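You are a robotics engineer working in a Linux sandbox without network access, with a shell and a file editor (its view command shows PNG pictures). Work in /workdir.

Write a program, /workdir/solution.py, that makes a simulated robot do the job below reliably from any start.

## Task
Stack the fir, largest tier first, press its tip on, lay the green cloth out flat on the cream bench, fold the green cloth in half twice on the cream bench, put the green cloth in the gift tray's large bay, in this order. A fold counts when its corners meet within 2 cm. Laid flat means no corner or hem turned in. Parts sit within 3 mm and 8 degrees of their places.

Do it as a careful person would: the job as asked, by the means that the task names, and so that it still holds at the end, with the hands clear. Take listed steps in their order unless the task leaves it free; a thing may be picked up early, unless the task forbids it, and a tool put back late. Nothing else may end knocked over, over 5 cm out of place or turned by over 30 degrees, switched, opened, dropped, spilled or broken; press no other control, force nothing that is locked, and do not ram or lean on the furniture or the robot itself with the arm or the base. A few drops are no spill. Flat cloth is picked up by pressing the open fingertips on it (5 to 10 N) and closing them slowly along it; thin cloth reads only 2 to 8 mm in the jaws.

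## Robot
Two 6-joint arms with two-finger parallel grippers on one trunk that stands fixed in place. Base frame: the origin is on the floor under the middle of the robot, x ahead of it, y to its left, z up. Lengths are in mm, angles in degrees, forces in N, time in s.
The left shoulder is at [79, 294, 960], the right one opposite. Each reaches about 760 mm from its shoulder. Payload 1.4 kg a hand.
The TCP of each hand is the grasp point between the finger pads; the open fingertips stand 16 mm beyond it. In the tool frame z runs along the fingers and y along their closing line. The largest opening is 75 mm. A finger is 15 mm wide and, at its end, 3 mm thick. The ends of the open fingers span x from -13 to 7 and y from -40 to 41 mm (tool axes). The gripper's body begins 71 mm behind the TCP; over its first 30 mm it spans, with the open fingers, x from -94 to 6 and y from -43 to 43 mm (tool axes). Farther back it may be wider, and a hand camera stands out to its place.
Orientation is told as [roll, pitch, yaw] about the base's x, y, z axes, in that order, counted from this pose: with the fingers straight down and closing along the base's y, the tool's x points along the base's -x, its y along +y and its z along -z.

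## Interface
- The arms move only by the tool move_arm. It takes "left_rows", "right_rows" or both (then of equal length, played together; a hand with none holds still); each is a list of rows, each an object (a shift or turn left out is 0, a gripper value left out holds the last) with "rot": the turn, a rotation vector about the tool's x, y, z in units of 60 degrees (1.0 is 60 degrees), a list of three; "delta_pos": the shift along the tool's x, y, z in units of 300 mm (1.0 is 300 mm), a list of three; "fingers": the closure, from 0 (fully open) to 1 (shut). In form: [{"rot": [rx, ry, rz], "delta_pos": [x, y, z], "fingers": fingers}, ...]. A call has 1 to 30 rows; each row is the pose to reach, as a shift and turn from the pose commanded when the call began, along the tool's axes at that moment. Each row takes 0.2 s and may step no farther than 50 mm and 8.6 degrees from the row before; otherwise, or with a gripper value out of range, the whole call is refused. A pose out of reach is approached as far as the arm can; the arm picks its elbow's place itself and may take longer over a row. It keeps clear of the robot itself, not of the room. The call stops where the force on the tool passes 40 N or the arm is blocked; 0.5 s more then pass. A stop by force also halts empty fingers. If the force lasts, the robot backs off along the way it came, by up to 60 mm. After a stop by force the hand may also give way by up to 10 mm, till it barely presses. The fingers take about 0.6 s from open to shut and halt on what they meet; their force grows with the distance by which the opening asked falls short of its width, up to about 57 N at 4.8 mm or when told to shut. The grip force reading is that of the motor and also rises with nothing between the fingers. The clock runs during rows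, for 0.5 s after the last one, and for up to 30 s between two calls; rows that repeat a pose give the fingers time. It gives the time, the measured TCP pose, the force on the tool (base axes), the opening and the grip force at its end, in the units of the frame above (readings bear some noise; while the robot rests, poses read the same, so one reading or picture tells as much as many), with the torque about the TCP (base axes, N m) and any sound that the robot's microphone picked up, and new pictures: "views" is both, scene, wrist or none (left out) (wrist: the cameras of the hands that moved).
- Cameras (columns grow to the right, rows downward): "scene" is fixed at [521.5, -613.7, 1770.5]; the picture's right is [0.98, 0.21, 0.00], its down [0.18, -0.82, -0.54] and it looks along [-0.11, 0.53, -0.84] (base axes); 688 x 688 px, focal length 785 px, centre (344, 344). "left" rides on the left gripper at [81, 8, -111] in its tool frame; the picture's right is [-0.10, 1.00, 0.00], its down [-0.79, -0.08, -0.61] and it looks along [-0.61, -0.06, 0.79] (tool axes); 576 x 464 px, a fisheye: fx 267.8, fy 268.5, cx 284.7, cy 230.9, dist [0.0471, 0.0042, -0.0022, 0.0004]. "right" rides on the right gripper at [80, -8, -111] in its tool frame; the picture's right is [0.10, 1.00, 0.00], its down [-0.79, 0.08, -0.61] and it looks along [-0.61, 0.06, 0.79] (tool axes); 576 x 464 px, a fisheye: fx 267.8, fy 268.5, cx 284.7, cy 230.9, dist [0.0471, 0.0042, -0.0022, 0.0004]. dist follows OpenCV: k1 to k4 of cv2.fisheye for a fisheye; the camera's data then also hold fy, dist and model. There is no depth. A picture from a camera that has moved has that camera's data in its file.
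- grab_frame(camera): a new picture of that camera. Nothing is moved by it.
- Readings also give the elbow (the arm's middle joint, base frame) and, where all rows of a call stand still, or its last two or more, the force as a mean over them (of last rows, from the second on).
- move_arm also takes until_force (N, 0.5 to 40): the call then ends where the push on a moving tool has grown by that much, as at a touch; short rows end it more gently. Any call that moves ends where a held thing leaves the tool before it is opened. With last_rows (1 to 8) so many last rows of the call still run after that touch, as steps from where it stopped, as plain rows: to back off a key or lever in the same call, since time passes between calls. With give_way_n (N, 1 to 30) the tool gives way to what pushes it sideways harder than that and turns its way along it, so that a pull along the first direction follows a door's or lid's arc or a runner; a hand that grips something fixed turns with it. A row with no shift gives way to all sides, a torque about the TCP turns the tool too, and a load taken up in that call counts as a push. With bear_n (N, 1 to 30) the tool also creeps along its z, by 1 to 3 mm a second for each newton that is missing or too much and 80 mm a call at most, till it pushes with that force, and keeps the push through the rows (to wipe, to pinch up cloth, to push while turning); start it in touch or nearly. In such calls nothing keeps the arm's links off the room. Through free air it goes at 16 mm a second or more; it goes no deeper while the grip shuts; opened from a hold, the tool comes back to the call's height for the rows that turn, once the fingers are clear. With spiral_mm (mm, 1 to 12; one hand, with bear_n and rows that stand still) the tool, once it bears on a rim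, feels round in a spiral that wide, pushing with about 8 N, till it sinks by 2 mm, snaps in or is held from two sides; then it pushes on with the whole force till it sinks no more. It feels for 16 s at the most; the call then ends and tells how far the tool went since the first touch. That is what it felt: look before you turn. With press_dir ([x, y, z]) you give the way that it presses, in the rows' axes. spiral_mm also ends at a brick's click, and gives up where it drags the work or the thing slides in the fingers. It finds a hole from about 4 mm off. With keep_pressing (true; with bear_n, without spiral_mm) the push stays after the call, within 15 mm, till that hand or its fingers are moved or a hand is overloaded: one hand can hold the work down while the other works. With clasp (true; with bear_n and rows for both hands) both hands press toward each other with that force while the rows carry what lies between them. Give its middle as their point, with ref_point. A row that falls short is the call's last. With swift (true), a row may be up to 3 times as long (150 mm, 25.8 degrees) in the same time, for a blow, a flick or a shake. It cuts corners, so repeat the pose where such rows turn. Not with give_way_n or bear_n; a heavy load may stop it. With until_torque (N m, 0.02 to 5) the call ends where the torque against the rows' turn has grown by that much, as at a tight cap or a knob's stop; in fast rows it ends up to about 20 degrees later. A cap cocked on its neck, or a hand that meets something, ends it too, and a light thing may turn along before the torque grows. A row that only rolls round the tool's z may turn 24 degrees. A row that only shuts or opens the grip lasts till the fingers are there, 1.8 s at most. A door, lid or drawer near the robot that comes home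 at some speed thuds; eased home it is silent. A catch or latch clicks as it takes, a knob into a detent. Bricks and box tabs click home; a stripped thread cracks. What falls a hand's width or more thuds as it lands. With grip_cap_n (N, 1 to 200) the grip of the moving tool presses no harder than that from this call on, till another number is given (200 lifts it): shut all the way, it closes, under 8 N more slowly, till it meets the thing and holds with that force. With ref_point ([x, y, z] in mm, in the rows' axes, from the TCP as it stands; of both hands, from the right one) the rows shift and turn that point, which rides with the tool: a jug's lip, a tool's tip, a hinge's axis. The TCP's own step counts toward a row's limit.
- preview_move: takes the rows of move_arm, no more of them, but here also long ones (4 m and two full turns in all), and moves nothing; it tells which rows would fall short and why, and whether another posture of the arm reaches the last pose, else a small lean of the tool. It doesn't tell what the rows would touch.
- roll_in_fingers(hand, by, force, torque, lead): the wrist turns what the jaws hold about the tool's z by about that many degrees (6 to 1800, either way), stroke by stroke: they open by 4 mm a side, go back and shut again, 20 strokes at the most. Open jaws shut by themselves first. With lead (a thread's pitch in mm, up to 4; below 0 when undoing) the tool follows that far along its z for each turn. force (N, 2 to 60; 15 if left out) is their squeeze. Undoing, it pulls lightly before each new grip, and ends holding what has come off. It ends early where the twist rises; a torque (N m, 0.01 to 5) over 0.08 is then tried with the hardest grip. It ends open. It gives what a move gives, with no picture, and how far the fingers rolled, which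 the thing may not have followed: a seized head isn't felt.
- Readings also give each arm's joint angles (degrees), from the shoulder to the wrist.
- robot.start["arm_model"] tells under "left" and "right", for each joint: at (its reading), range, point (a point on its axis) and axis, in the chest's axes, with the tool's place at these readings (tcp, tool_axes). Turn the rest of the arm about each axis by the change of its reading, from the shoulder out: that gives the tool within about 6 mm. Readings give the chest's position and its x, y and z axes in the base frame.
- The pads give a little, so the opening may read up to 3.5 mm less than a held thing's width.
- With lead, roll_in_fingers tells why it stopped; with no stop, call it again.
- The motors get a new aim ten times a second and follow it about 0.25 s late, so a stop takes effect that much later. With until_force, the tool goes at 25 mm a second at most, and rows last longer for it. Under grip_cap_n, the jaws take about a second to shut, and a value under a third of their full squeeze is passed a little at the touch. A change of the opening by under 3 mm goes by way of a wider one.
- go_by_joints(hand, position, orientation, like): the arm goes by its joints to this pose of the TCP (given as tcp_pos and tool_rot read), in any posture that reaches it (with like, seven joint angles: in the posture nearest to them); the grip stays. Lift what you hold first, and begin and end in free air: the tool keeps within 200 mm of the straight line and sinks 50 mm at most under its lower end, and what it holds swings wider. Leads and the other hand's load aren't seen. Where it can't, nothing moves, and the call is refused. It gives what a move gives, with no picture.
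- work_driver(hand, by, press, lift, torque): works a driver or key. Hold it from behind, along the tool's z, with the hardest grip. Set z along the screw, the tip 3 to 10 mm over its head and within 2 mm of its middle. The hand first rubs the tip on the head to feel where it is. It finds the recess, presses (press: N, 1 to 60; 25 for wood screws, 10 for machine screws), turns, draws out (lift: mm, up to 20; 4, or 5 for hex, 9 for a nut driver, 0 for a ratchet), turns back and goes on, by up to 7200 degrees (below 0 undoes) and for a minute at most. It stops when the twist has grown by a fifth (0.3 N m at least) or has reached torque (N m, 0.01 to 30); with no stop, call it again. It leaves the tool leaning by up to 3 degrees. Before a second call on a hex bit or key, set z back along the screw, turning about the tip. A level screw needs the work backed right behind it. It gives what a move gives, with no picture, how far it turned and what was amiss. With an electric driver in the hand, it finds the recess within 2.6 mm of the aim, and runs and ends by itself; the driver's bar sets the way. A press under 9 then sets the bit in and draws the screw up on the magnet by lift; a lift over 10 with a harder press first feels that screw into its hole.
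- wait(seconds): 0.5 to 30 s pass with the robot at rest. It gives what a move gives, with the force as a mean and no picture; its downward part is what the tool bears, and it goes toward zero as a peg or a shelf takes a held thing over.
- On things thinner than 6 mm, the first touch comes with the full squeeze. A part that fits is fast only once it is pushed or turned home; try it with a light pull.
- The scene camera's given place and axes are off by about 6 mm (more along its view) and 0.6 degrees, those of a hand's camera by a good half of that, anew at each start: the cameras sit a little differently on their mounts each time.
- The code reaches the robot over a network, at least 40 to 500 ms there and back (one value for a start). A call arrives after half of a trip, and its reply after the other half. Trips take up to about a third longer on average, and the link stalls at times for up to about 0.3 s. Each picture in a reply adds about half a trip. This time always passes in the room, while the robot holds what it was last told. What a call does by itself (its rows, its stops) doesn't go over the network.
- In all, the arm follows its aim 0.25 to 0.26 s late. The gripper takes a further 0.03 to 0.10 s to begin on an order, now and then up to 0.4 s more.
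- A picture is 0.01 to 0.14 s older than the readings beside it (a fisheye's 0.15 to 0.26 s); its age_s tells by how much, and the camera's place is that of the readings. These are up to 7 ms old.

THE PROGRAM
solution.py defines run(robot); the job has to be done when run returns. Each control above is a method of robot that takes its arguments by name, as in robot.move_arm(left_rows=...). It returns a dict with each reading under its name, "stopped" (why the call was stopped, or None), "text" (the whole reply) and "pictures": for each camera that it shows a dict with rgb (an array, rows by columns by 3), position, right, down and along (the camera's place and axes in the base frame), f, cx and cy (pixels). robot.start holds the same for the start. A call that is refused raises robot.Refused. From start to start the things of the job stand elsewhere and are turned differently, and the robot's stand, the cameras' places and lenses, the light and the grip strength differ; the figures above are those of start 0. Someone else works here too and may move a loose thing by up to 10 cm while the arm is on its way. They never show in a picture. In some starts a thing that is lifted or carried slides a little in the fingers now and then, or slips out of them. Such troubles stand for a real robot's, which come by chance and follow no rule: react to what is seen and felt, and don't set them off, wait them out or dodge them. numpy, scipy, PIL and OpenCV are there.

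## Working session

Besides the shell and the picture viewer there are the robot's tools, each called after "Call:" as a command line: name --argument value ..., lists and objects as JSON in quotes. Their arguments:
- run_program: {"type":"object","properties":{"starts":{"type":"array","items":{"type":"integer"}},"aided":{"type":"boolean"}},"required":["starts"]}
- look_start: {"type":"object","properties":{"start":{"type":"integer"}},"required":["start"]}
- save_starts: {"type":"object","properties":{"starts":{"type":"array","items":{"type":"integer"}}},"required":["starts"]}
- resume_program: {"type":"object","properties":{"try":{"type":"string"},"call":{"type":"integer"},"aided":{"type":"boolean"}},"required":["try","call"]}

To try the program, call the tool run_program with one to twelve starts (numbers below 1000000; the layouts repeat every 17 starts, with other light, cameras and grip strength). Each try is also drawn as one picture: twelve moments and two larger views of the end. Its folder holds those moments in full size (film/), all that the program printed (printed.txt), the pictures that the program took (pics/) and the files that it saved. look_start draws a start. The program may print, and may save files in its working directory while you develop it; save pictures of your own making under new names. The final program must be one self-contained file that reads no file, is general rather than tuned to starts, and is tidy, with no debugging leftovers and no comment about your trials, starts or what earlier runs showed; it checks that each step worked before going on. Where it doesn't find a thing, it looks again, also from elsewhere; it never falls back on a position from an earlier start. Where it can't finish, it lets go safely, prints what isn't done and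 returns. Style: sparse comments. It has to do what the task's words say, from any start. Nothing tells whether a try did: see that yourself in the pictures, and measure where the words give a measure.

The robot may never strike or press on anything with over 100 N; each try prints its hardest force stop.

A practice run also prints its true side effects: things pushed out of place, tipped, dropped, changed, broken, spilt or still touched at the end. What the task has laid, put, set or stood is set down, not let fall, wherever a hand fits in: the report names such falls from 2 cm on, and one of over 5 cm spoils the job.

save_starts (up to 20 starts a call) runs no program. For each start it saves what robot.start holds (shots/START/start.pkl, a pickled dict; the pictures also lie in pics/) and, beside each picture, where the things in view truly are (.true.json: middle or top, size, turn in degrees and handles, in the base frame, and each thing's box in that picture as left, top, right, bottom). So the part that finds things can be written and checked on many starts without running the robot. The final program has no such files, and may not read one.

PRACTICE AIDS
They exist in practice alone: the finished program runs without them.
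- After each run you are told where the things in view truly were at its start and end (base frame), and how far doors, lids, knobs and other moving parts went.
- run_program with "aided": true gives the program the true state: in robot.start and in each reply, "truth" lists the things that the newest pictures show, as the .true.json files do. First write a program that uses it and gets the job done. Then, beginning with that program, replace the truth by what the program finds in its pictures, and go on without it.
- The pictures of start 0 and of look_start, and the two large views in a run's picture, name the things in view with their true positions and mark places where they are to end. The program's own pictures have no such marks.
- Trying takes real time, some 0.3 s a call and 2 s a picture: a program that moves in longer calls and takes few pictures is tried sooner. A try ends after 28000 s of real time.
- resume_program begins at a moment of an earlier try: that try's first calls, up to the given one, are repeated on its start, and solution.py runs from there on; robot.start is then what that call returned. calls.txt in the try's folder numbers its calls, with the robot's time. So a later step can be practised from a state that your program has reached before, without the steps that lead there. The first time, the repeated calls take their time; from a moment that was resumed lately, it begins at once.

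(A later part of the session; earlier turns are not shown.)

```bash
cd /workdir; cat src/d_cell.py
```

```text
# ------------------------------------------------------- moving and looking

class Cell:
    """The robot and what it knows of the bench."""

    def __init__(self, robot):
        self.robot = robot
        self.left, self.right = Hand('left', robot.start), Hand('right', robot.start)
        self.hands = self.left, self.right
        self.camera = View(robot.start['pictures']['scene'])
        self.bench = self.tray = self.post = None
        self.parts = {}
        self.heard = ''

    def other(self, hand):
        return self.right if hand is self.left else self.left

    def drive(self, tracks, **options):
        """Play rows of (position, rotation, gap), given as read. Tells whether they ran to the end."""
        views = options.pop('views', None)
        # A picture is older than its readings, so the arms rest before it.
        count = max(len(track) for track in tracks.values()) + 2 * bool(views)
        for first in range(0, count, 30):
            rows = {}
            for hand, track in tracks.items():
                p0, R0 = hand.aim
                track = (track + track[-1:] * count)[first:min(first + 30, count)]
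                rows[hand.side + '_rows'] = [
                    {'delta_pos': (R0.T @ (p + R @ TCP - p0 - R0 @ TCP) / 300).tolist(),
                     'rot': (turn_of(R0.T @ R) / 60).tolist(),
                     'fingers': float(np.clip(1 - gap / 75, 0, 1))} for p, R, gap in track]
                hand.aim, hand.gap = track[-1][:2], track[-1][2]
            if views and first + 30 >= count:
                options['views'] = views
            self.reply = self.robot.move_arm(**rows, **options)
            self.heard += self.reply.get('heard', '')
            cut = bool(self.reply['stopped']) or 'out of reach' in self.reply['text']
            for hand in self.hands:
                hand.read(self.reply)
                if hand in tracks and cut:
                    hand.aim, hand.adrift = hand.reading, True
            for hand in tracks: trace(self, hand, count, options)  #dev
            if cut:
                return False
        return True

    def follow(self, ways, step=30.0, swing=7.0, rest=0, **options):
        """Move hands together through true poses (position, rotation[, gap]) on straight lines."""
        knots = {}
        for hand, way in ways.items():
            knots[hand] = [(*hand.aim, hand.gap)]
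            for p, R, *gap in way:
                knots[hand].append((*hand.as_read(p, R), gap[0] if gap else knots[hand][-1][2]))
        tracks = {hand: [] for hand in ways}
        for legs in zip(*(zip(k, k[1:]) for k in knots.values())):
            rows = max(max(norm(b[0] - a[0]) / step, norm(turn_of(a[1].T @ b[1])) / swing) for a, b in legs)
            for track, (a, b) in zip(tracks.values(), legs):
                for t in np.linspace(0, 1, max(1, int(np.ceil(rows - 0.1))) + 1)[1:]:
                    track.append((a[0] + t * (b[0] - a[0]), a[1] @ turn(t * turn_of(a[1].T @ b[1])),
                                  a[2] + t * (b[2] - a[2])))
        return self.drive({hand: track + track[-1:] * rest for hand, track in tracks.items()}, **options)

    def glide(self, hand, *pose, **options):
        return self.follow({hand: [pose]}, **options)

    def grip(self, hand, gap, **options):
        return self.drive({hand: [(*hand.aim, gap)] * 2}, **options)

    def clearance(self, hand, p, R, gap, without=None, alone=False):
        """The room that an arm has at a pose, the bench's top aside."""
        links, balls = link_balls(hand.side, p, R), hand_balls(p, R, gap)
        if hand.load:
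            balls = np.vstack([balls, [[*at(p[:2] + hand.load * heading(a), p[2]), 2] for a in range(0, 360, 45)]])
        # The robot guards its own body by the pose that it reads.
        read = np.column_stack([p - hand.bias[:3] + (balls[:, :3] - p) @ turn(hand.bias[3:]), balls[:, 3]])
        gaps = [block_gap(balls, PLATFORM) - 5, block_gap(read, PLATFORM) - 12, ball_gap(balls, links[:8])]
        balls = np.vstack([balls, links[4:]])
        if not alone:
            gaps.append(ball_gap(balls, arm_balls(self.other(hand).side, *self.other(hand).reading, 75)))
        if self.bench is not None:
            gaps.append(BENCH_SIZE[0] / 2 - (local(self.bench, balls)[:, 0] + balls[:, 3]).max())
            gaps.append(tray_gap(balls, self.tray))
        pillars = [(centre, part.radius, BENCH_Z + part.height) for part, centre in self.parts.items()]
        if self.post is not None:
            pillars += [(self.post, *size) for size in FIR_ENVELOPE]
        return min(gaps + [pillar_gap(balls, *pillar) for pillar in pillars if pillar[0] is not without])

    def route(self, hand, p, R, gap):
        """Read poses on a way by the joints, arching as high and wide as it must."""
        start, goal = solve_arm(hand.side, *hand.aim), solve_arm(hand.side, *hand.as_read(p, R))
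        t, rng = np.linspace(0, 1, 61)[:, None], np.random.default_rng(0)
        ramp = np.clip(np.minimum(t, 1 - t) * 4, 0, 1)
        rise = np.array([0, -1, 0, 1, 0, 0])
        detours = [(arch * rise, arch * rise) for arch in (0, 6, 12, 20, 30, 42)]
        detours += list(rng.uniform(5, 35, (70, 2, 1)) * rise + rng.normal(0, [12, 5, 18, 8, 15, 20], (70, 2, 6)))
        best = None
        for rank, (first, last) in enumerate(detours):
            s = np.clip((t - 0.17) / 0.66, 0, 1) if rank else t
            qs = start + s * (goal - start) + ramp * (first + s * (last - first))
            qs[1:-1] = np.clip(qs[1:-1], *(JOINT_RANGE + [-2, 2]).T)
            poses = [pose_arm(hand.side, q)[2] for q in qs]
            room = np.array([min(self.clearance(hand, *pose, max(gap, hand.width)),
                                 (hand_balls(*pose, 75) @ [0, 0, 1, -1]).min() - BENCH_Z - 15) for pose in poses[::2]])
            ends = np.minimum(np.where(t[::2, 0] < 0.5, room[0], room[-1]) - 3, 25)
            lack = min((room - ends - ramp[::2, 0] * (25 - ends)).min(), 0)
            if best is None or lack > best[0] + 1:
                best = lack, poses
            if best[0] >= -1 - 0.05 * rank:
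                break
        if best[0] < -2: say('   route lack', round(best[0], 1))  #dev
        return best[1]

    def travel(self, hand, p, R, gap=None, step=42.0, again=True, **options):
        """Go through free air to a true pose."""
        gap = hand.gap if gap is None else gap
        if hand.adrift:
            self.restate_aim(hand)
        poses = [hand.aim] + self.route(hand, p, R, gap)[1:]
        joints = np.abs(np.diff([solve_arm(hand.side, *pose) for pose in poses], axis=0)).max(1)
        cost = np.cumsum([0] + [max(norm(b[0] - a[0]) / step, norm(turn_of(a[1].T @ b[1])) / 8, q / 10, 1e-6)
                                for a, b, q in zip(poses, poses[1:], joints)])
        track = []
        for mark in np.interp(np.linspace(0, cost[-1], int(cost[-1]) + 2)[1:], cost, np.arange(len(cost))):
            i = min(int(mark), len(poses) - 2)
            (pa, Ra), (pb, Rb), t = poses[i], poses[i + 1], mark - i
            track.append((pa + t * (pb - pa), Ra @ turn(t * turn_of(Ra.T @ Rb)), gap))
        return (self.drive({hand: track + track[-1:]}, **options)
                or again and not hand.load and self.travel(hand, p, R, gap, step / 2, False, **options))

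    def restate_aim(self, hand):
        """Rows count from the last commanded pose, which is known only roughly after a move was cut short."""
        q = np.clip(solve_arm(hand.side, *hand.aim), *JOINT_RANGE.T)
        p, R = pose_arm(hand.side, q)[2]
        try:
            self.reply = self.robot.go_by_joints(
                hand=hand.side, position=(p + R @ TCP).tolist(),
                orientation=Rotation.from_matrix(R @ DOWN).as_euler('xyz', degrees=True).tolist())
        except self.robot.Refused:
            say('   RESTATE refused')  #dev
            return
        hand.read(self.reply)
        hand.adrift = bool(self.reply['stopped'])
        hand.aim = hand.reading if hand.adrift else (p, R)
        say('   RESTATE'); trace(self, hand, 0, {})  #dev

    def hide_robot(self, view, hands):
        """Mark what the platform and these arms cover in a view."""
        view = view.posed(view.t, view.R)
        shape = view.blind.shape
        rays = view.rays(grid([1.5, 1.5], shape, 4)[..., ::-1])
        hidden = screened(view.t, view.t + rays, np.vstack([hand.balls for hand in hands]))
        frame, size, low, high = PLATFORM
        ends = [(at(frame[:2] + k * (size / 2 + 6), z) - view.t) / (rays + 1e-9) for k, z in ((-1, low), (1, high))]
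        hidden |= np.maximum(np.minimum(*ends).max(-1), 0) < np.maximum(*ends).min(-1)
        view.blind = view.blind | (cv2.resize(np.uint8(hidden), shape[::-1], interpolation=cv2.INTER_NEAREST) > 0)
        return view

    def picture(self, camera):
        """The picture that came with the last move, else a new one."""
        picture = self.reply['pictures'].pop(camera, None)
        return picture or self.robot.grab_frame(camera=camera)['pictures'][camera]

    def glance(self, hand):
        """The hand's view, placed by the edges of bench and tray; view.hand is the hand's true pose."""
        view, (p, R) = hand.eye(self.picture(hand.side)), hand.reading
        twist, cov = hand.error(p, R)
        view.blind = self.hide_robot(view.moved(twist, p), [self.other(hand)]).blind
        points, inward = room_edges(self.bench, self.tray, local(self.tray, view.t))
        blind = view.blind | view.gripper | (cv2.dilate(np.uint8(view.green > 0.15), np.ones((7, 7))) > 0)

        def draw(x):
            trial = view.moved(twist + x, p)
            return trial.project(points), trial.normals(points, inward)

        for doubt in (0, 1):
            cov = cov + doubt * np.diag(np.square([10, 10, 10, 1.5, 1.5, 1.5]))
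            x, info, matched = fit_edges(view.grey, blind, draw, cov, 25, noise=1.5)
            shown = (~pick(blind, draw(x)[0])).sum()
            found = matched.sum() >= max(15 + 25 * doubt, (0.55 + 0.2 * doubt) * shown)
            if found:
                break
        say('   glance' + '?' * doubt, hand.side, matched.sum(), '/', shown, 'twist', twist, 'x', x, 'sd', np.sqrt(np.diag(cov))[:3], np.sqrt(np.diag(np.linalg.inv(np.linalg.inv(cov) + info)))[:3])  #dev
        if not found:
            x = np.zeros(6)
        else:
            own = np.linalg.inv(info + 1e-4 * np.eye(6))
            hand.learn(twist + x + own @ np.linalg.solve(cov, x), own, afresh=doubt)
        view = view.moved(twist + x, p)
        view.hand = p + (twist + x)[:3], turn((twist + x)[3:]) @ R
        return view

    def stand_aside(self, hand, points):
        """Take an arm out of the scene camera's view of some points."""
        def hidden(balls):
            return screened(self.camera.t, points, balls).mean()

        outward, here = np.sign(SHOULDER[hand.side][1]), hand.pose[0]
        options = []
        for swing in (-25, 0, 25, 50, 75):
            for radius, z, lean in ((215, 985.0, 8), (300, 985.0, 8), (330, 1150.0, 40)):
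                p = at(SHOULDER[hand.side][:2] + radius * heading(outward * swing), z)
                R = attitude(outward * swing, lean)
                options.append((hidden(arm_balls(hand.side, p, R, 75)) + 1e-6 * norm(p - here) - 1e-5 * min(swing, 0), p, R))
        least, p, R = min(options, key=lambda option: option[0])
        if hidden(hand.balls) > least:
            self.travel(hand, p, R)

    def make_way(self, hand):
        """Draw an arm back over its own side."""
        outward = np.sign(SHOULDER[hand.side][1])
        p = hand.pose[0]
        if outward * p[1] < 270 or p[2] < 950:
            self.travel(hand, at(SHOULDER[hand.side][:2] + 215 * heading(outward * 25), 985.0), attitude(outward * 25, 8))

    def overlook(self, points):
        """The scene camera's view, with the arms clear of some points."""
        for hand in self.hands:
            self.stand_aside(hand, points)
        self.reply = {'pictures': {}}
        view = View(self.picture('scene')).posed(self.camera.t, self.camera.R)
        return self.hide_robot(view, self.hands)

    def peer(self, spot):
        """The nearer hand's view straight down at a spot."""
        hand = self.left if spot[1] > 0 else self.right
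        self.warm_up(hand)
        self.make_way(self.other(hand))
        radial = bearing(spot[:2] - SHOULDER[hand.side][:2])
        for short, twist in itertools.product((0, 60, -60, 130, 200, 300, 400), (0, 50, -50, 95, -95)):
            R = attitude(radial + twist, max(short, 0) / 8 - 15)
            p = at(spot[:2] - short * heading(radial), BENCH_Z + 320) - R @ [100, 0, -127]
            if slack(hand.side, *hand.roughly(p, R)) > 5 and self.clearance(hand, p, R, 75) > 20:
                self.travel(hand, p, R, 75, views='wrist')
                break
        view = self.glance(hand)
        view.blind = view.blind | view.gripper
        return view

    def bench_points(self):
        return at(place(self.bench, grid(-BENCH_SIZE / 2 + 20, BENCH_SIZE / 2, 45).reshape(-1, 2)), BENCH_Z)

    def on_bench(self, points, margin=0.0):
        return (np.abs(local(self.bench, points)) < BENCH_SIZE / 2 - margin).all(-1)

    def learn_room(self):
        """Find bench and tray, then let both hands find themselves over them."""
        for far in (800, 500, 650):
            room = find_room(self.overlook(at(grid([200, -500], [far, 500], 50).reshape(-1, 2), BENCH_Z)))
            if room:
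                break
        else:
            raise Failed('the bench and the tray were not found')
        self.camera, self.bench, self.tray = room
        say('room', self.bench, self.tray)  #dev

    def warm_up(self, hand):
        """First fixes of a hand's true pose, from high above."""
        outward = np.sign(SHOULDER[hand.side][1])
        for x, y, z, yaw in ((410, 200, 980, 0), (380, 140, 900, -35), (410, 260, 940, 25), (370, 120, 980, -20)):
            if len(hand.fixes) >= 2:
                return
            self.make_way(self.other(hand))
            self.travel(hand, np.array([x, outward * y, z + 30.0 * (outward < 0)]), attitude(outward * yaw, 14), 75, views='wrist')
            self.glance(hand)
        if not hand.fixes:
            raise Failed(f'the {hand.side} camera does not see the bench')

    def press(self, poses, force):
        """Lower hands onto what lies at their poses and bear on it. Returns the poses that do so."""
        self.follow({hand: [(p + 7 * UP, R)] for hand, (p, R) in poses.items()}, step=14, rest=2)
        free = {hand: 0.6 * hand.force[2] for hand in poses}
        aims = {hand: (p + (p - hand.pose[0]) * [0.6, 0.6, 0], R) for hand, (p, R) in poses.items()}
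        for _ in range(6):
            self.follow({hand: [hand.pushing(*aims[hand], force)] for hand in poses}, step=5, rest=2)
            lack = {hand: 0.4 * (aims[hand][0][2] - hand.pose[0][2]) + 0.35 * (force + free[hand] - hand.force[2])
                    for hand in poses}
            if all(abs(depth) < 0.5 + 0.06 * force for depth in lack.values()):
                break
            aims = {hand: (p - lack[hand] * UP, R) for hand, (p, R) in aims.items()}
        return aims
```

```bash
cd /workdir; cat src/e_fir.py
```

```text
# ----------------------------------------------------------------- the fir

class Part:
    """A turned piece, as rings of (radius, height)."""

    def __init__(self, name, *rings):
        self.name, self.radius, self.height = name, rings[0][0], rings[-1][1]
        circle = heading(np.arange(0, 360, 5))
        self.points = np.vstack([at(radius * circle, z) for radius, z in rings])

    def outline(self, view, base, R=np.eye(3), swell=0.0):
        scale = 1 + swell / self.radius
        pixels = view.project(base + (self.points * [scale, scale, 1]) @ R.T)
        normals = heading(np.arange(0, 360, 10))
        return pixels[(pixels @ normals.T).argmax(0)], normals


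TIERS = [Part(name + ' tier', (radius, 0.0), (radius, 6.7), (radius - 9, 17.0)) for name, radius in
         (('largest', 29.0), ('large', 25.7), ('middle', 22.5), ('small', 19.2), ('smallest', 16.0))]
TIP = Part('tip', (13.0, 0.0), (13.0, 10.0), (1.0, 31.0))
FOOT = Part('foot', (42.0, 0.0), (42.0, 14.0))
POST_RADIUS = 4.0
POST_TOP_Z = TRAY_FLOOR_Z + 128
FIRST_SEAT_Z = TRAY_FLOOR_Z + 35
FIR_ENVELOPE = ((30, FIRST_SEAT_Z + 30), (23, FIRST_SEAT_Z + 62), (16, FIRST_SEAT_Z + 118))


def fit_part(view, part, centre, spread=3.0):
    """Where a part stands on the bench, how much wider it looks than it is, and how well it fits."""
    def draw(x):
        return part.outline(view, at(centre + x[:2], BENCH_Z), swell=x[2])

    x, _, matched = fit_edges(view.red, view.blind, draw, np.diag([spread ** 2, spread ** 2, 4.0]), 12, noise=0.5)
    return centre + x[:2], x[2], matched.mean()


def green_spots(view):
    """Middle and radius of each small round green thing, taken to stand on the bench."""
    spots, green = [], cv2.GaussianBlur(view.green, (0, 0), 1.0)
    # The higher levels part neighbours that touch in the picture; the cloth's squares are too pale for them.
    for level, core in ((0.06, 0.17), (0.14, 0.35), (0.3, 0.37)):
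        for contour in cv2.findContours(np.uint8(green > level), cv2.RETR_EXTERNAL, cv2.CHAIN_APPROX_NONE)[0]:
            if len(contour) < 16 or cv2.contourArea(contour) < 30:
                continue
            points = view.cast(contour[:, 0], BENCH_Z + 4)
            away = unit(points.mean(0) - view.t[:2])
            depth, across = points @ away, points @ perp(away)
            radius = np.ptp(across) / 2
            centre = (depth.min() + radius) * away + (across.min() + radius) * perp(away)
            if not 9 < radius < 38 or np.ptp(depth) > 130 or any(norm(centre - spot) < 15 for spot, _ in spots):
                continue
            fits = [(part, *fit_part(view, part, centre)) for part in TIERS + [TIP] if -9.1 < part.radius - radius < 5]
            part, centre, swell, quality = max(fits, key=lambda fit: fit[3] - 0.1 * abs(fit[2]))
            inside = cv2.fillPoly(np.zeros(green.shape, np.uint8), [contour], 1) > 0
            if quality > 0.6 and np.percentile(green[inside], 85) > core and view.blind[inside].mean() < 0.3:
                spots.append((centre, part.radius + swell + 0.4))
    return spots


def find_foot(view, tray):
    """The middle of the dark red disc in the tray, or None."""
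    cells = place(tray, grid(-TRAY_SIZE / 2, TRAY_SIZE / 2, 2.0))
    redness = np.float32(view.sample(view.green, at(cells, TRAY_FLOOR_Z + FOOT.height)))
    redness = np.float32(redness < np.median(redness) - 0.07)
    disc = np.float32(cv2.getStructuringElement(cv2.MORPH_ELLIPSE, (41, 41)))
    cover = cv2.filter2D(redness, -1, disc / disc.sum(), borderType=cv2.BORDER_CONSTANT)
    if cover.max() < 0.3:
        return None
    centre = cells[np.unravel_index(cover.argmax(), cover.shape)]
    x = fit_edges(view.grey, view.blind, lambda x: FOOT.outline(view, at(centre + x, TRAY_FLOOR_Z)), 9 * np.eye(2), 20)[0]
    return centre + x


def find_post_top(view, guess):
    """The middle of the post's pale end in a hand's view, or None."""
    cells = guess + grid([-16, -16], [16, 16], 0.5)
    plan = np.log(np.maximum(view.sample(view.red, at(cells, POST_TOP_Z)), 0) + 30)
    circle = heading(np.arange(0, 360, 15))
    index = grid([0, 0], plan.shape, 1)[..., None, ::-1]
    drop = pick(plan, index + circle * 2 * (POST_RADIUS - 1.2)) - pick(plan, index + circle * 2 * (POST_RADIUS + 1.2))
    score = np.clip(drop, -0.3, 0.3).mean(-1)
    centre = cells[np.unravel_index(score.argmax(), score.shape)]

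    def draw(x):
        rim = at(centre + x[:2] + (POST_RADIUS + x[2]) * circle, POST_TOP_Z)
        return view.project(rim), view.normals(rim, -circle)

    x, _, matched = fit_edges(view.red, view.blind, draw, np.diag([0.5, 0.5, 0.04]), 15, noise=0.5)
    say('   post top', centre + x[:2], 'from', guess, round(score.max(), 2), matched.mean(), round(x[2], 2))  #dev
    return centre + x[:2] if score.max() > 0.15 and matched.mean() > 0.7 else None


class Fir:
    """Stacks the tiers on the post and presses the tip on."""

    # Leaning back, the gripper's body passes beside the post and the camera looks down it.
    THREADING_LEANS = (-21, -17, -25)
    FETCHING_LEANS = (0, 15, 28, 36, 42, 46, 49)
    SIGHT_OFFSET = 1.3  # a held part lies this much nearer to the camera's side than its outline shows

    def __init__(self, cell):
        self.cell = cell
        self.loose = TIERS + [TIP]

    def build(self):
        cell = self.cell
        self.survey(cell.camera)
        seat = FIRST_SEAT_Z
        for part in TIERS + [TIP]:
            for _ in range(8):
                felt = self.mount(part, seat)
                if felt and self.seen_seated(seat):
                    break
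                self.survey()
                if part not in cell.parts and (felt or self.seen_seated(seat)):
                    break
            else:
                raise Failed(f'the {part.name} is not on the fir')
            self.loose.remove(part)
            seat += part.height
        if 'snap' not in cell.heard:
            raise Failed('the tip did not snap onto the post')

    def survey(self, view=None):
        """Find the foot and the loose parts; a hand looks for what the scene camera misses."""
        cell = self.cell
        view = view or cell.overlook(cell.bench_points())
        cell.parts = {}
        self.note_foot(view)
        self.note_parts(view, self.loose)
        cell.warm_up(cell.right)
        for hand, x, y, lean in ((cell.right, 400, -80, 22), (cell.right, 300, -200, 0), (cell.right, 420, -330, 25),
                                 (cell.left, 380, 60, 15), (cell.left, 380, 280, 15)):
            missing = [part for part in self.loose if part not in cell.parts]
            if not missing and cell.post is not None:
                break
            cell.warm_up(hand)
            cell.make_way(cell.other(hand))
            p = np.array([x, cell.bench[1] + y, 940.0])
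            cell.travel(hand, p, attitude(bearing(p - SHOULDER[hand.side]), lean), 75, views='wrist')
            view = cell.glance(hand)
            self.note_foot(view)
            self.note_parts(view, missing)
        say('survey', cell.post, {p.name: c for p, c in cell.parts.items()})  #dev

    def note_foot(self, view):
        if self.cell.post is None:
            self.cell.post = find_foot(view, self.cell.tray)

    def note_parts(self, view, parts, near=None):
        """Tell some parts in a view by their size. Returns those seen."""
        cell = self.cell
        taken = [centre for part, centre in cell.parts.items() if part not in parts]
        spots = [(centre, radius) for centre, radius in green_spots(view)
                 if cell.on_bench(centre, -10) and (near is None or norm(centre - near) < 130)
                 and all(norm(centre - other) > 25 for other in taken) and not self.behind_post(view, centre)]
        say('   spots', [(np.round(c, 1).tolist(), round(float(r), 1)) for c, r in spots])  #dev
        if not spots:
            return []
        misfit = np.array([[abs(part.radius - radius) / (3 if norm(cell.parts.get(part, 0) - centre) < 15 else 1)
                            for centre, radius in spots] for part in parts])
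        seen = {parts[i]: spots[j][0] for i, j in zip(*linear_sum_assignment(np.minimum(misfit, 3) ** 2))
                if misfit[i, j] < (2.5 if near is None else 1.2)}
        cell.parts = {part: centre for part, centre in cell.parts.items()
                      if all(norm(centre - other) > 15 for other in seen.values())} | seen
        return list(seen)

    def behind_post(self, view, centre):
        if self.cell.post is None:
            return False
        stack = np.array([[*self.cell.post, FIRST_SEAT_Z + 17 * k, 8] for k in range(7 - len(self.loose))])
        return screened(view.t, at(centre, BENCH_Z + 8), stack)

    @staticmethod
    def hold_pose(centre, z, R):
        """The pose at which the fingertips' lowest corner is level with a part's base, on its diameter."""
        return at(centre, z) - lowest_corner(R) * [0.3, 0.3, 1], R

    def best_attitude(self, hand, part, centre, leans, heights, prefer=None):
        """The merit and rotation of the roomiest way to hold a part at some heights over a place."""
        cell, best = self.cell, (-np.inf, None)
        radial = bearing(centre - SHOULDER[hand.side][:2])
        for rank, lean in enumerate(leans):
            for twist in range(-110, 111, 10):
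                R = attitude(radial + twist, lean)
                poses = [self.hold_pose(centre, z, R) for z in heights]
                spare = min(slack(hand.side, *pose) for pose in poses)
                if spare < -8:
                    continue
                room = min(cell.clearance(hand, *pose, self.opening(part), centre, alone=True) for pose in poses)
                merit = min(room, 16) + 0.4 * min(spare, 12) - 1.5 * rank - 0.03 * abs(twist - (prefer or 0))
                if room > 3 and merit > best[0] and all(hand.reaches(*pose) for pose in poses):
                    best = merit, R
        return best

    @staticmethod
    def opening(part):
        return min(75.0, 2 * part.radius + 20)

    def mount(self, part, seat):
        cell, hand = self.cell, self.cell.right
        if part not in cell.parts or cell.post is None:
            return False
        heights = (BENCH_Z, BENCH_Z + 45, BENCH_Z + 80)
        R = self.best_attitude(hand, part, cell.parts[part], self.THREADING_LEANS, heights, 50)[1]
        if R is None:
            if not self.fetch(part):
                return False
            R = self.best_attitude(hand, part, cell.parts[part], self.THREADING_LEANS, heights, 50)[1]
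        held = R is not None and self.pick_up(hand, part, R)
        return held and self.thread(hand, part, held, seat)

    def fetch(self, part):
        """Bring a part that lies awkwardly to a free place where the right hand can take it."""
        cell = self.cell
        heights = (BENCH_Z, BENCH_Z + 45)
        ways = [(*self.best_attitude(hand, part, cell.parts[part], self.FETCHING_LEANS + self.THREADING_LEANS, heights), hand)
                for hand in cell.hands]
        _, R, hand = max(ways, key=lambda way: way[0] + 3 * (way[2] is cell.right))
        if R is None:
            raise Failed(f'the {part.name} is out of reach')
        cell.warm_up(hand)
        spot, there = self.free_place(hand, part, np.degrees(np.arcsin(-R[2, 0])), cell.parts[part])
        say('fetch', part.name, hand.side, spot)  #dev
        return self.pick_up(hand, part, R) and self.put_down(hand, part, spot, there)

    def free_place(self, hand, part, lean, near):
        """A roomy place beside the tray, and the rotation with which the hand sets a part there."""
        cell, heights = self.cell, (BENCH_Z, BENCH_Z + 45)
        others = [centre for other, centre in cell.parts.items() if other is not part]
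        places = []
        for spot in place(cell.tray, grid([-100, TRAY_SIZE[1] / 2 + 45], [260, TRAY_SIZE[1] / 2 + 200], 20).reshape(-1, 2)):
            room = min([norm(spot - centre) for centre in others] + [110])
            if room > 66 and norm(spot - SHOULDER['right'][:2]) < 545:
                places.append((room - 0.1 * norm(spot - near), spot))
        for _, spot in sorted(places, key=lambda entry: -entry[0]):
            R = self.best_attitude(hand, part, spot, [lean], heights)[1]
            if R is not None and self.best_attitude(cell.right, part, spot, self.THREADING_LEANS[:1], heights, 50)[0] > 16:
                return spot, R
        raise Failed(f'there is no free place for the {part.name}')

    def holds(self, hand, part):
        return -5 < hand.width - 2 * part.radius < 2

    def put_down(self, hand, part, spot, R):
        cell = self.cell
        cell.travel(hand, *self.hold_pose(spot, BENCH_Z + 42, R), step=30)
        kept = self.holds(hand, part)
        if kept:
            cell.press({hand: self.hold_pose(spot, BENCH_Z, R)}, 2.0)
            cell.grip(hand, self.opening(part))
            cell.glide(hand, *self.hold_pose(spot, BENCH_Z + 45, R), step=20)
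            cell.parts[part] = spot
        hand.load = 0.0
        return kept

    def pick_up(self, hand, part, R):
        """Take a part by its rim. Returns its base and axes in the hand's frame, or None."""
        cell = self.cell
        cell.make_way(cell.other(hand))
        planned = cell.parts[part]
        say('pick', part.name, hand.side, planned, Rotation.from_matrix(R @ DOWN).as_euler('xyz', degrees=True))  #dev
        cell.travel(hand, *self.hold_pose(planned, BENCH_Z + 45 + max(0, -70 * R[2, 0]), R), 75, views='wrist')
        if part not in self.note_parts(cell.glance(hand), self.loose, planned) or norm(cell.parts[part] - planned) > 12:
            return None
        centre = cell.parts[part]
        if cell.clearance(hand, *self.hold_pose(centre, BENCH_Z, R), self.opening(part), centre) < 0:
            return None
        del cell.parts[part]
        cell.glide(hand, *self.hold_pose(centre, BENCH_Z + 36, R), self.opening(part))
        cell.press({hand: self.hold_pose(centre, BENCH_Z, R)}, 2.0)
        cell.drive({hand: [(*hand.aim, gap) for gap in (2 * part.radius + 3, 0, 0)]})
        p, grasp = hand.pose
        if self.holds(hand, part):
            cell.glide(hand, *self.hold_pose(centre, BENCH_Z + 45, R), step=15)
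        if not self.holds(hand, part):
            cell.grip(hand, self.opening(part))
            cell.glide(hand, *self.hold_pose(centre, BENCH_Z + 45, R), step=20)
            return None
        hand.load = part.radius
        return (at(centre, BENCH_Z) - at(p, self.hold_pose(centre, BENCH_Z, R)[0][2])) @ grasp * [1, 0, 1], grasp.T

    def see_held(self, view, part, held):
        """The held part's base in the hand's frame as the hand's view shows it, or None."""
        (p, R), (base, axes) = view.hand, held

        def draw(x):
            return part.outline(view, p + R @ base + at(x, 0.0), R @ axes, x[2])

        x, _, matched = fit_edges(view.red, view.blind, draw, np.diag([6.0, 6.0, 0.3]), 12, noise=0.5)
        say('   held', base, x, round(matched.mean(), 2))  #dev
        return base + at(x[:2] + self.SIGHT_OFFSET * unit(R[:2, 0]), 0.0) @ R if matched.mean() > 0.5 else None

    def sight(self, hand, part, held, R):
        """Look at the post's end and the held part in one picture. Returns the part's base, or None."""
        cell = self.cell
        for aside in (48, 60, 40):
            spot = cell.post - aside * unit(R[:2, 0])
            cell.travel(hand, at(spot, POST_TOP_Z + 14) - R @ held[0], R, step=30, views='wrist')
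            if not self.holds(hand, part):
                return None
            view = cell.glance(hand)
            base, top = self.see_held(view, part, held), find_post_top(view, cell.post)
            stash(cell, 'sight', view, post=cell.post, top=top, held=held, base=base, part=part.name)  #dev
            if top is None:
                foot = find_foot(view, cell.tray)
                cell.post = cell.post if foot is None else foot
            else:
                cell.post = top
                if base is not None:
                    return base
        return None

    def thread(self, hand, part, held, seat):
        """Slide a held part down the post and let go of it on its seat."""
        cell = self.cell
        lean = np.degrees(np.arcsin(-held[1][0, 2]))
        R = self.best_attitude(hand, part, cell.post, [lean], (seat, POST_TOP_Z + 15), 50)[1]
        if R is None:
            raise Failed('the post is out of reach')
        R = turn(np.degrees(np.cross(R @ held[1][:, 2], UP))) @ R

        def over(z):
            return at(cell.post, z) - R @ base, R

        def height():
            p, now = hand.pose
            return (p + now @ base)[2]

        for attempt in range(5):
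            base = self.sight(hand, part, held, R)
            if base is None:
                break
            cell.follow({hand: [over(POST_TOP_Z + 12), over(POST_TOP_Z + 6)]}, step=14, rest=2, views='wrist')
            cell.glance(hand)
            nudge = 1.5 * heading(120 * attempt) * (attempt > 1)
            for _ in range(5):
                off = cell.post + nudge - (hand.pose[0] + hand.pose[1] @ base)[:2]
                say('   off', off)  #dev
                if norm(off) < 0.6:
                    break
                cell.drive({hand: [(hand.aim[0] + at(0.8 * off, 0.0), hand.aim[1], 0)]})
            drop = height() - POST_TOP_Z + 6
            cell.drive({hand: [(hand.aim[0] - k * drop * UP, hand.aim[1], 0) for k in (0.25, 0.5, 0.75, 1, 1, 1)]})
            if self.press_home(hand, over(seat), height) if part is TIP else self.slide_down(hand, part, over, height, seat):
                cell.glide(hand, *over(height()))
                cell.grip(hand, self.opening(part))
                hand.load = 0.0
                cell.glide(hand, *over(POST_TOP_Z + 35), step=25)
                return True
            cell.glide(hand, *over(POST_TOP_Z + 14), step=10)
        if self.holds(hand, part):
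            self.put_down(hand, part, *self.free_place(hand, part, lean, cell.post))
        hand.load = 0.0
        return False

    def slide_down(self, hand, part, over, height, seat):
        for z in (POST_TOP_Z - 12, seat - 1.5, seat - 6):
            self.cell.glide(hand, *over(z), step=10, rest=2)
            if not self.holds(hand, part) or height() > POST_TOP_Z - 7:
                return False
            if height() < seat + 4:
                break
        return height() < seat + 8

    def press_home(self, hand, pose, height):
        """Push the tip down till it snaps. Once it is low on the post it is never lifted, as the fir would come along."""
        cell = self.cell
        for force in (5, 10, 15, 20):
            cell.glide(hand, *hand.pushing(*pose, force), step=3, rest=2)
            if force >= 15 if 'snap' in cell.heard else force >= 10 and height() > POST_TOP_Z - 4.5:
                break
        return 'snap' in cell.heard or height() < POST_TOP_Z - 8

    def seen_seated(self, seat):
        """Whether the scene camera sees the post covered just over a seat."""
        cell = self.cell
        across = perp(unit(cell.post - cell.camera.t[:2]))
        points = at(along(cell.post - 6 * across, cell.post + 6 * across, 1), seat + 3)
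        view = cell.overlook(points)
        say('   seated', view.sample(view.green, points).min())  #dev
        return view.sample(view.green, points).min() > 0.06
```

```bash
cd /workdir; cat src/f_shape.py src/g_strokes.py src/z_main.py
```

```text
# ------------------------------------------------------- the cloth's shape

CLOTH_SIZE = np.array([374.0, 298.0])
HELD_WIDTH = 0.6


def find_outline(views, bench, z):
    """The largest green patch on the bench as counter-clockwise points 2 mm apart, or None.

    Each place is judged by the first view that shows it.
    """
    low = -BENCH_SIZE / 2 - 10
    cells = at(place(bench, grid(low, -low, 1.0)), z)
    green = np.zeros(cells.shape[:2], np.float32)
    for view in views[::-1]:
        green = np.where(view.sample(view.blind, cells), green, view.sample(view.green, cells))
    green = cv2.GaussianBlur(green, (0, 0), 1.0)
    if (green > 0.07).sum() < 8000:
        return None
    mask = np.uint8(green > 0.4 * np.median(green[green > 0.07]))
    mask = cv2.morphologyEx(cv2.morphologyEx(mask, cv2.MORPH_OPEN, np.ones((3, 3))), cv2.MORPH_CLOSE, np.ones((9, 9)))
    contour = max(cv2.findContours(mask, cv2.RETR_EXTERNAL, cv2.CHAIN_APPROX_NONE)[0], key=cv2.contourArea)
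    points = gaussian_filter1d(contour[:, 0, ::-1] + low, 1.5, axis=0, mode='wrap')
    length = np.cumsum(norm(points - np.roll(points, 1, 0)))
    points = np.column_stack([np.interp(np.arange(length[0], length[-1], 2), length, c) for c in points.T])
    return place(bench, points) if area(points) > 8000 else None


def area(polygon):
    return cv2.contourArea(np.float32(polygon))


def centroid(polygon):
    moments = cv2.moments(np.float32(polygon))
    return np.array([moments['m10'], moments['m01']]) / moments['m00']


def depth_in(polygon, point):
    return cv2.pointPolygonTest(np.float32(polygon), tuple(map(float, point)), True)


def outward_normals(outline):
    return -perp(unit(np.roll(outline, -4, 0) - np.roll(outline, 4, 0)))


def fit_sheet(outline, shown, size, expected=None):
    """Corners of the sheet of this size whose hems run along most of the outline; the first side is size[0] long."""
    normals, middle = outward_normals(outline) * shown[:, None], centroid(outline)
    angles, offsets = np.arange(0, 360, 2), np.arange(-120, 121, 2.0)
    facing = heading(angles) @ normals.T > np.cos(np.radians(17))
    reach = heading(angles) @ (outline - middle).T
    shift = heading(angles[:90]) @ (np.zeros(2) if expected is None else expected[:2] - middle)
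    bands = []
    for width in size:
        votes = np.array([np.exp(-((r[f, None] - width / 2 - offsets) / 9) ** 2).sum(0) for r, f in zip(reach, facing)])
        votes = np.sqrt(votes[:90] + 10) + np.sqrt(votes[90:, ::-1] + 10)
        votes -= np.minimum(np.abs(offsets - shift[:, None]) * (0.01 if expected is None else 0.08), 3.5)
        bands.append((votes.max(1), offsets[votes.argmax(1)]))
    skew = wrap(angles[:90, None] - angles[:90] - 90, 180)
    merit = bands[0][0][:, None] + bands[1][0] - (skew / 5) ** 2
    if expected is not None:
        merit -= 3 * (np.abs(wrap(angles[:90, None] - expected[2], 180)) > 45)
    i, j = np.unravel_index(merit.argmax(), merit.shape)
    sign = np.sign(perp(heading(angles[i])) @ heading(angles[j]))
    axes = np.array([heading(angles[i]), sign * heading(angles[j])])
    corners = middle + np.linalg.solve(axes, (box(size) + [bands[0][1][i], sign * bands[1][1][j]]).T).T
    return np.array([hem_crossing(outline, normals, *np.roll(corners, 1 - k, 0)[:3]) for k in range(4)])


def hem_crossing(outline, normals, before, corner, after):
    """Where the two hems would meet, judged from their stretches nearest to the corner."""
    rows, values = [], []
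    for end, side in ((before, 1), (after, -1)):
        u = unit(end - corner)
        n = side * perp(u)
        s, d = (outline - corner) @ u, (outline - corner) @ n
        usable = (normals @ n > 0.94) & (np.abs(d) < 20) & (s > 0) & (s < norm(end - corner))
        A, line = np.column_stack([np.ones(len(s)), s / 100]), np.zeros(2)
        for spread in (15, 8, 5, 4):
            weights = usable * np.exp(-s / 60) / (1 + ((d - A @ line) / spread) ** 4)
            line = np.linalg.solve(A.T @ (A * weights[:, None]) + np.diag([0.01, 0.3]), A.T @ (weights * d))
        rows.append(n - u * line[1] / 100)
        values.append(line[0])
    return corner + np.linalg.solve(rows, values)


class Sheet:
    """The cloth as it lies: its outline, and the corners that it would have if it lay flat."""

    def __init__(self, outline, shown, size, expected=None):
        self.outline, self.shown, self.size = outline, shown, size
        self.corners = fit_sheet(outline, shown, size, expected)
        c = self.corners
        self.frame = np.array([*c.mean(0), bearing(c[1] + c[2] - c[0] - c[3])])
        self.measured = norm(c - np.roll(c, -1, 0)).reshape(2, 2).mean(0)

    def flap(self):
        """Depth and outward normal of the largest corner that the outline lacks, taken to be turned in."""
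        inner = np.array([p for p in self.outline if depth_in(self.corners, p) > -12] + [self.frame[:2]])
        normals = heading(self.frame[2] + np.arange(0, 360, 3))
        depths = (self.corners @ normals.T).max(0) - (inner @ normals.T).max(0)
        return depths.max(), normals[depths.argmax()]

    def facing(self, yaw):
        """The frame and the size, turned by quarter turns to point nearest to a yaw, and the corners in that order."""
        turns = int(round(wrap(yaw - self.frame[2]) / 90))
        frame = np.array([*self.frame[:2], yaw + wrap(self.frame[2] - yaw, 90)])
        return frame, np.roll(self.size, turns), np.roll(self.corners, -turns, 0)

    def spots(self, margin, step):
        """Points on the cloth, at least so far from its outline."""
        points = grid(self.outline.min(0), self.outline.max(0), step).reshape(-1, 2)
        return points[[depth_in(self.outline[::3], point) > margin for point in points]]

    def shows_in(self, view):
        """Whether a hand's view has the outline where it was, rather than somewhere near."""
        points, normals = self.outline[self.shown][::6], outward_normals(self.outline)[self.shown][::6]
        shifts = grid([-120, -120], [121, 121], 8).reshape(-1, 2)
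        kind = np.float32(np.where(view.blind | view.gripper, 0, np.where(view.green > 0.05, 1, -1)))
        inside, outside = (view.sample(kind, at(points + k * normals + shifts[:, None], BENCH_Z + 2)) for k in (-10, 10))
        fits = (inside - outside > 1.5).sum(1)
        say('   shows', fits.max(), round(fits[norm(shifts) < 20].max() / max(fits.max(), 1), 2))  #dev
        return fits[norm(shifts) < 20].max() >= 0.9 * fits.max() - 3


# ------------------------------------------------------ hands on the cloth

HOVER = 40.0
PINCH_GAP = 50.0
FINGER_WEB = np.array([-90.0, 0.0, -60.0])
TILTS = at(grid([-84, -84], [85, 85], 4).reshape(-1, 2), 0.0)


def touch_pose(xy, R, rise=0.0):
    """The pose whose fingertips are on the cloth at a point of the bench, or so far above it."""
    corner = lowest_corner(R) * (abs(R[2, 0]) > 0.05)
    return at(xy, BENCH_Z + 1 + rise) - corner * [0.6, 0.6, 1], R


def tilted_way(hand, poses):
    """The poses, each tilted as far as the arm needs to reach it."""
    turns = Rotation.from_rotvec(TILTS, degrees=True).as_matrix()
    spare = np.array([slack(hand.side, p, turns @ R) for p, R in (hand.as_read(*pose) for pose in poses)])
    wanted = np.minimum(np.arange(len(poses)) + 1, 4.5)
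    tilts = np.zeros((len(poses), 3))
    for _ in range(3):
        tilts[1:-1] = gaussian_filter1d(tilts, 0.8, axis=0, mode='nearest')[1:-1]
        tilts = TILTS[(np.minimum(spare, wanted[:, None]) - 0.05 * cdist(tilts, TILTS)).argmax(1)]
    return [(p, turn(tilt) @ R) for (p, R), tilt in zip(poses, tilts)]


def stages(*frames):
    """Planar frames some 30 mm apart, through the given ones."""
    legs = [np.linspace(a, b, int(norm((b - a) * [1, 1, 3]) / 30) + 2)[1:] for a, b in zip(frames, frames[1:])]
    return np.vstack([frames[0], *legs])


def arc(start, end):
    """Planar frames that turn evenly about the one pole which takes the start to the end."""
    t, swing = np.linspace(0, 1, len(stages(start, end))), end[2] - start[2]
    chords = norm(end[:2] - start[:2]) * t * np.sinc(t * swing / 360) / np.sinc(swing / 360)
    return at(start[:2] + chords[:, None] * heading(bearing(end - start) + (t - 1) * swing / 2), start[2] + t * swing)


def carried(spots, frames):
    """The tracks of some spots that ride with the frames."""
    return np.stack([place(frame, local(frames[0], spots)) for frame in frames], -2)


def strain(mass, tracks):
    """How far cloth that moves on some tracks would be ahead of the fingers or beside them, and so apt to bunch."""
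    line = np.linspace(tracks[0], tracks[-1], 7)[:, None, :-1]
    steps = np.diff(mass, axis=1)
    front, aside = dot(mass[:, :-1] - line, unit(steps)), dot(mass[:, :-1] - line, perp(unit(steps)))
    return np.sqrt(np.average((np.maximum(front, -0.1 * front) + 0.6 * np.abs(aside)).min(0) ** 2, weights=norm(steps) + 1e-9))


def bite(yaw, slope, slant, spin=-90):
    """Jaws above and below a hem. They point along the yaw, downward by a slope and along the hem by a slant."""
    return attitude(yaw, 90 - slope) @ turn([0, 0, spin]) @ turn([0, -slant, 0])


def jaw_pose(tip, R, gap):
    """The pose and gap at which the lower fingertip is at a point."""
    return tip + gap / 2 * np.sign(R[2, 1]) * R[:, 1], R, gap


def finger_choices(cell, hand, track, swings, apart):
    """Ways for a shut hand's tip along a track, leaning to the side that apart names, as (merit, poses)."""
    tilts = TILTS[(norm(TILTS) < 56) & (TILTS % 8 == 0).all(1)]
    turns, found = Rotation.from_rotvec(tilts, degrees=True).as_matrix(), []
    for yaw in range(-150, 181, 30):
        upright = [attitude(yaw + swing, 0) for swing in np.broadcast_to(swings, len(track))]
        spare = np.array([np.minimum(*(slack(hand.side, *hand.roughly(at(xy, BENCH_Z + z), turns @ R)) for z in (0, 40)))
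                          for xy, R in zip(track, upright)])
        spare[np.array([(turns @ R @ FINGER_WEB)[:, 2] < 16 for R in upright])] = -90
        for splay in (0, 16, 32) if apart.any() else (0,):
            lean = wish = splay * np.cross(UP, at(apart, 0.0))
            for _ in range(2):
                best = (np.minimum(spare, 9) - 0.1 * cdist(lean, tilts)).argmax(1)
                lean = gaussian_filter1d(tilts[best], 0.8, axis=0, mode='nearest')
            if spare[np.arange(len(track)), best].min() < 5:
                continue
            poses = [touch_pose(xy, turn(tilt) @ R) for xy, tilt, R in zip(track, lean, upright)]
            room = min(cell.clearance(hand, *pose, 0, alone=True) for pose in poses)
            if room > 10:
                found.append((0.3 * min(room, 25) - 0.1 * norm(lean).max() - 0.1 * norm(lean - wish).max() - 0.005 * abs(yaw), poses))
    return found


def swept(hand, way):
    """The arm's spheres along a way and over its ends, where they are and where the robot's guard takes them to be."""
    poses = way[::2] + way[-1:] + [(p + HOVER * UP, R) for p, R in (way[0], way[-1])]
    return [arm_balls(hand.side, *version, 0) for pose in poses for version in (pose, hand.roughly(*pose))]


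def finger_ways(cell, tracks, swings=0.0):
    """Give one or two tracks on the bench to the shut hands. Returns their poses, or None."""
    options = []
    for hands in (cell.hands, cell.hands[::-1]):
        if (any(norm(track - SHOULDER[hand.side][:2]).max() > 650 for hand, track in zip(hands, tracks))
                or ((tracks[0] - tracks[-1])[:, 1] * np.sign(SHOULDER[hands[0].side][1])).min() < -10):
            continue
        choices = [[(merit, way, swept(hand, way)) for merit, way in finger_choices(cell, hand, track, swings, unit(track - other))]
                   for hand, track, other in zip(hands, tracks, tracks[::-1])]
        for option in itertools.product(*choices):
            merits, ways, balls = zip(*option)
            room = min(map(ball_gap, *balls)) if len(ways) > 1 else 50
            if room > 25:
                options.append((sum(merits) + 0.2 * min(room, 50), dict(zip(hands, ways))))
    for _, ways in sorted(options, key=lambda option: -option[0]):
        if all(slack(hand.side, *hand.as_read(*pose)) > 2 for hand, way in ways.items() for pose in way):
            return ways
    return None


def pinch_choices(cell, hand, frames):
    """Rotations with which a hand can pinch along each of some frames, as (merit, first pose, the arm's spheres)."""
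    found = []
    for yaw, lean in itertools.product((90, 270), range(-25, 41, 5)):
        poses = [touch_pose(frame, attitude(frame[2] + yaw, lean), rise) for rise in (0, HOVER) for frame in frames]
        spare = min(slack(hand.side, *pose) for pose in poses)
        if spare >= 4 and all(hand.reaches(*pose) for pose in poses):
            room = min(cell.clearance(hand, *pose, PINCH_GAP, alone=True) for pose in poses)
            if room > 10:
                found.append((0.5 * min(spare, 15) + 0.2 * min(room, 25) - 0.1 * abs(lean), poses[0],
                              [arm_balls(hand.side, *pose, PINCH_GAP) for pose in poses]))
    return found


def hoisting_ways(pinches, start, goal, hang):
    """Ways that hoist the cloth till it hangs free, lay it down trailing behind the hands, and draw them out.

    The frames lie midway between the pinches and point along the trailing cloth.
    """
    first, last, back = at(start, 0.0), at(goal, 0.0), at(heading(goal[2]), 0.0)
    top = last + (hang + 35) * back + (hang + 40) * UP
    knots = [first, at(first + 0.35 * (top - first), top[2]), top, last + (hang - 30) * back + (hang - 25) * UP,
             last + 8 * UP, last - 30 * back + 24 * UP, last - 30 * back + 50 * UP]
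    legs = [[first]] + [np.linspace(a, b, int(norm(b - a) / 30) + 2)[1:] for a, b in zip(knots, knots[1:])]
    ends = np.cumsum([len(leg) for leg in legs])[[0, 2, 4, 6]]
    ways = {}
    for hand, (p, R) in pinches.items():
        poses = []
        for k, middle in enumerate(np.vstack(legs), 1):
            about = turn(np.interp(k, [3, ends[1]], [0, wrap(goal[2] - start[2])]) * UP)
            tilt = turn(np.interp(k, ends[1:3], [0, 30]) * np.cross(back, UP))
            poses.append((middle + about @ (p - first), tilt @ about @ R))
        ways[hand] = tilted_way(hand, poses)
    return [{hand: way[a:b] for hand, way in ways.items()} for a, b in zip(ends, ends[1:])]


def passable(cell, ways):
    """Whether both hands have room and reach on ways that they go together."""
    return (all(hand.reaches(*pose) and cell.clearance(hand, *pose, 20, alone=True) > 8
                for hand, way in ways.items() for pose in way)
            and all(ball_gap(*(arm_balls(hand.side, *pose, 20) for hand, pose in zip(ways, poses))) > 12
                    for poses in zip(*ways.values())))


def plan_hoist(cell, spots, start, goals, hang):
    """The hands' poses for pinching the left and the right spot, and their ways to one of some goals, or None."""
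    for goal in goals:
        choices = [pinch_choices(cell, hand, at(carried(spot, [start, goal]), [start[2], goal[2]]))
                   for hand, spot in zip(cell.hands, spots)]
        options = []
        for option in itertools.product(*choices):
            merits, poses, balls = zip(*option)
            room = min(map(ball_gap, *balls))
            if room > 14:
                options.append((sum(merits) + 0.3 * min(room, 30), dict(zip(cell.hands, poses))))
        for _, pinches in sorted(options, key=lambda option: -option[0])[:8]:
            legs = hoisting_ways(pinches, start, goal, hang)
            if all(passable(cell, ways) for ways in legs):
                say('plan', start, goal, [Rotation.from_matrix(R @ DOWN).as_euler('xyz', degrees=True) for _, R in pinches.values()])  #dev
                return pinches, legs
    return None


def withdraw(cell):
    """Set down whatever the hands hold and take them clear of the bench."""
    for hand in cell.hands:
        try:
            p, R = hand.pose
            if hand.gap < 1 and hand.width > HELD_WIDTH:
                cell.glide(hand, at(p, BENCH_Z + 6), R, step=10, until_force=15)
                cell.grip(hand, min(hand.width + 20, 75))
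            hand.load = 0.0
            cell.make_way(hand)
        except cell.robot.Refused as refusal:
            print(f'The {hand.side} hand could not withdraw: {refusal}')


def run(robot):
    cell = Cell(robot)
    cloth = Cloth(cell)
    steps = [('find the bench', cell.learn_room), ('stack the fir and press its tip on', Fir(cell).build),
             ('lay the cloth flat', cloth.flatten), ('fold it once', cloth.fold_hanging),
             ('fold it again', cloth.fold_over), ('put it in the large bay', cloth.pack)]
    try:
        while steps:
            step(' pgfcbr'[len(steps)])  #dev
            steps[0][1]()
            steps.pop(0)
    except (Failed, robot.Refused) as reason:
        print(f'Stopped, since {reason}. Not done: {", ".join(name for name, _ in steps)}.')
    withdraw(cell)
```

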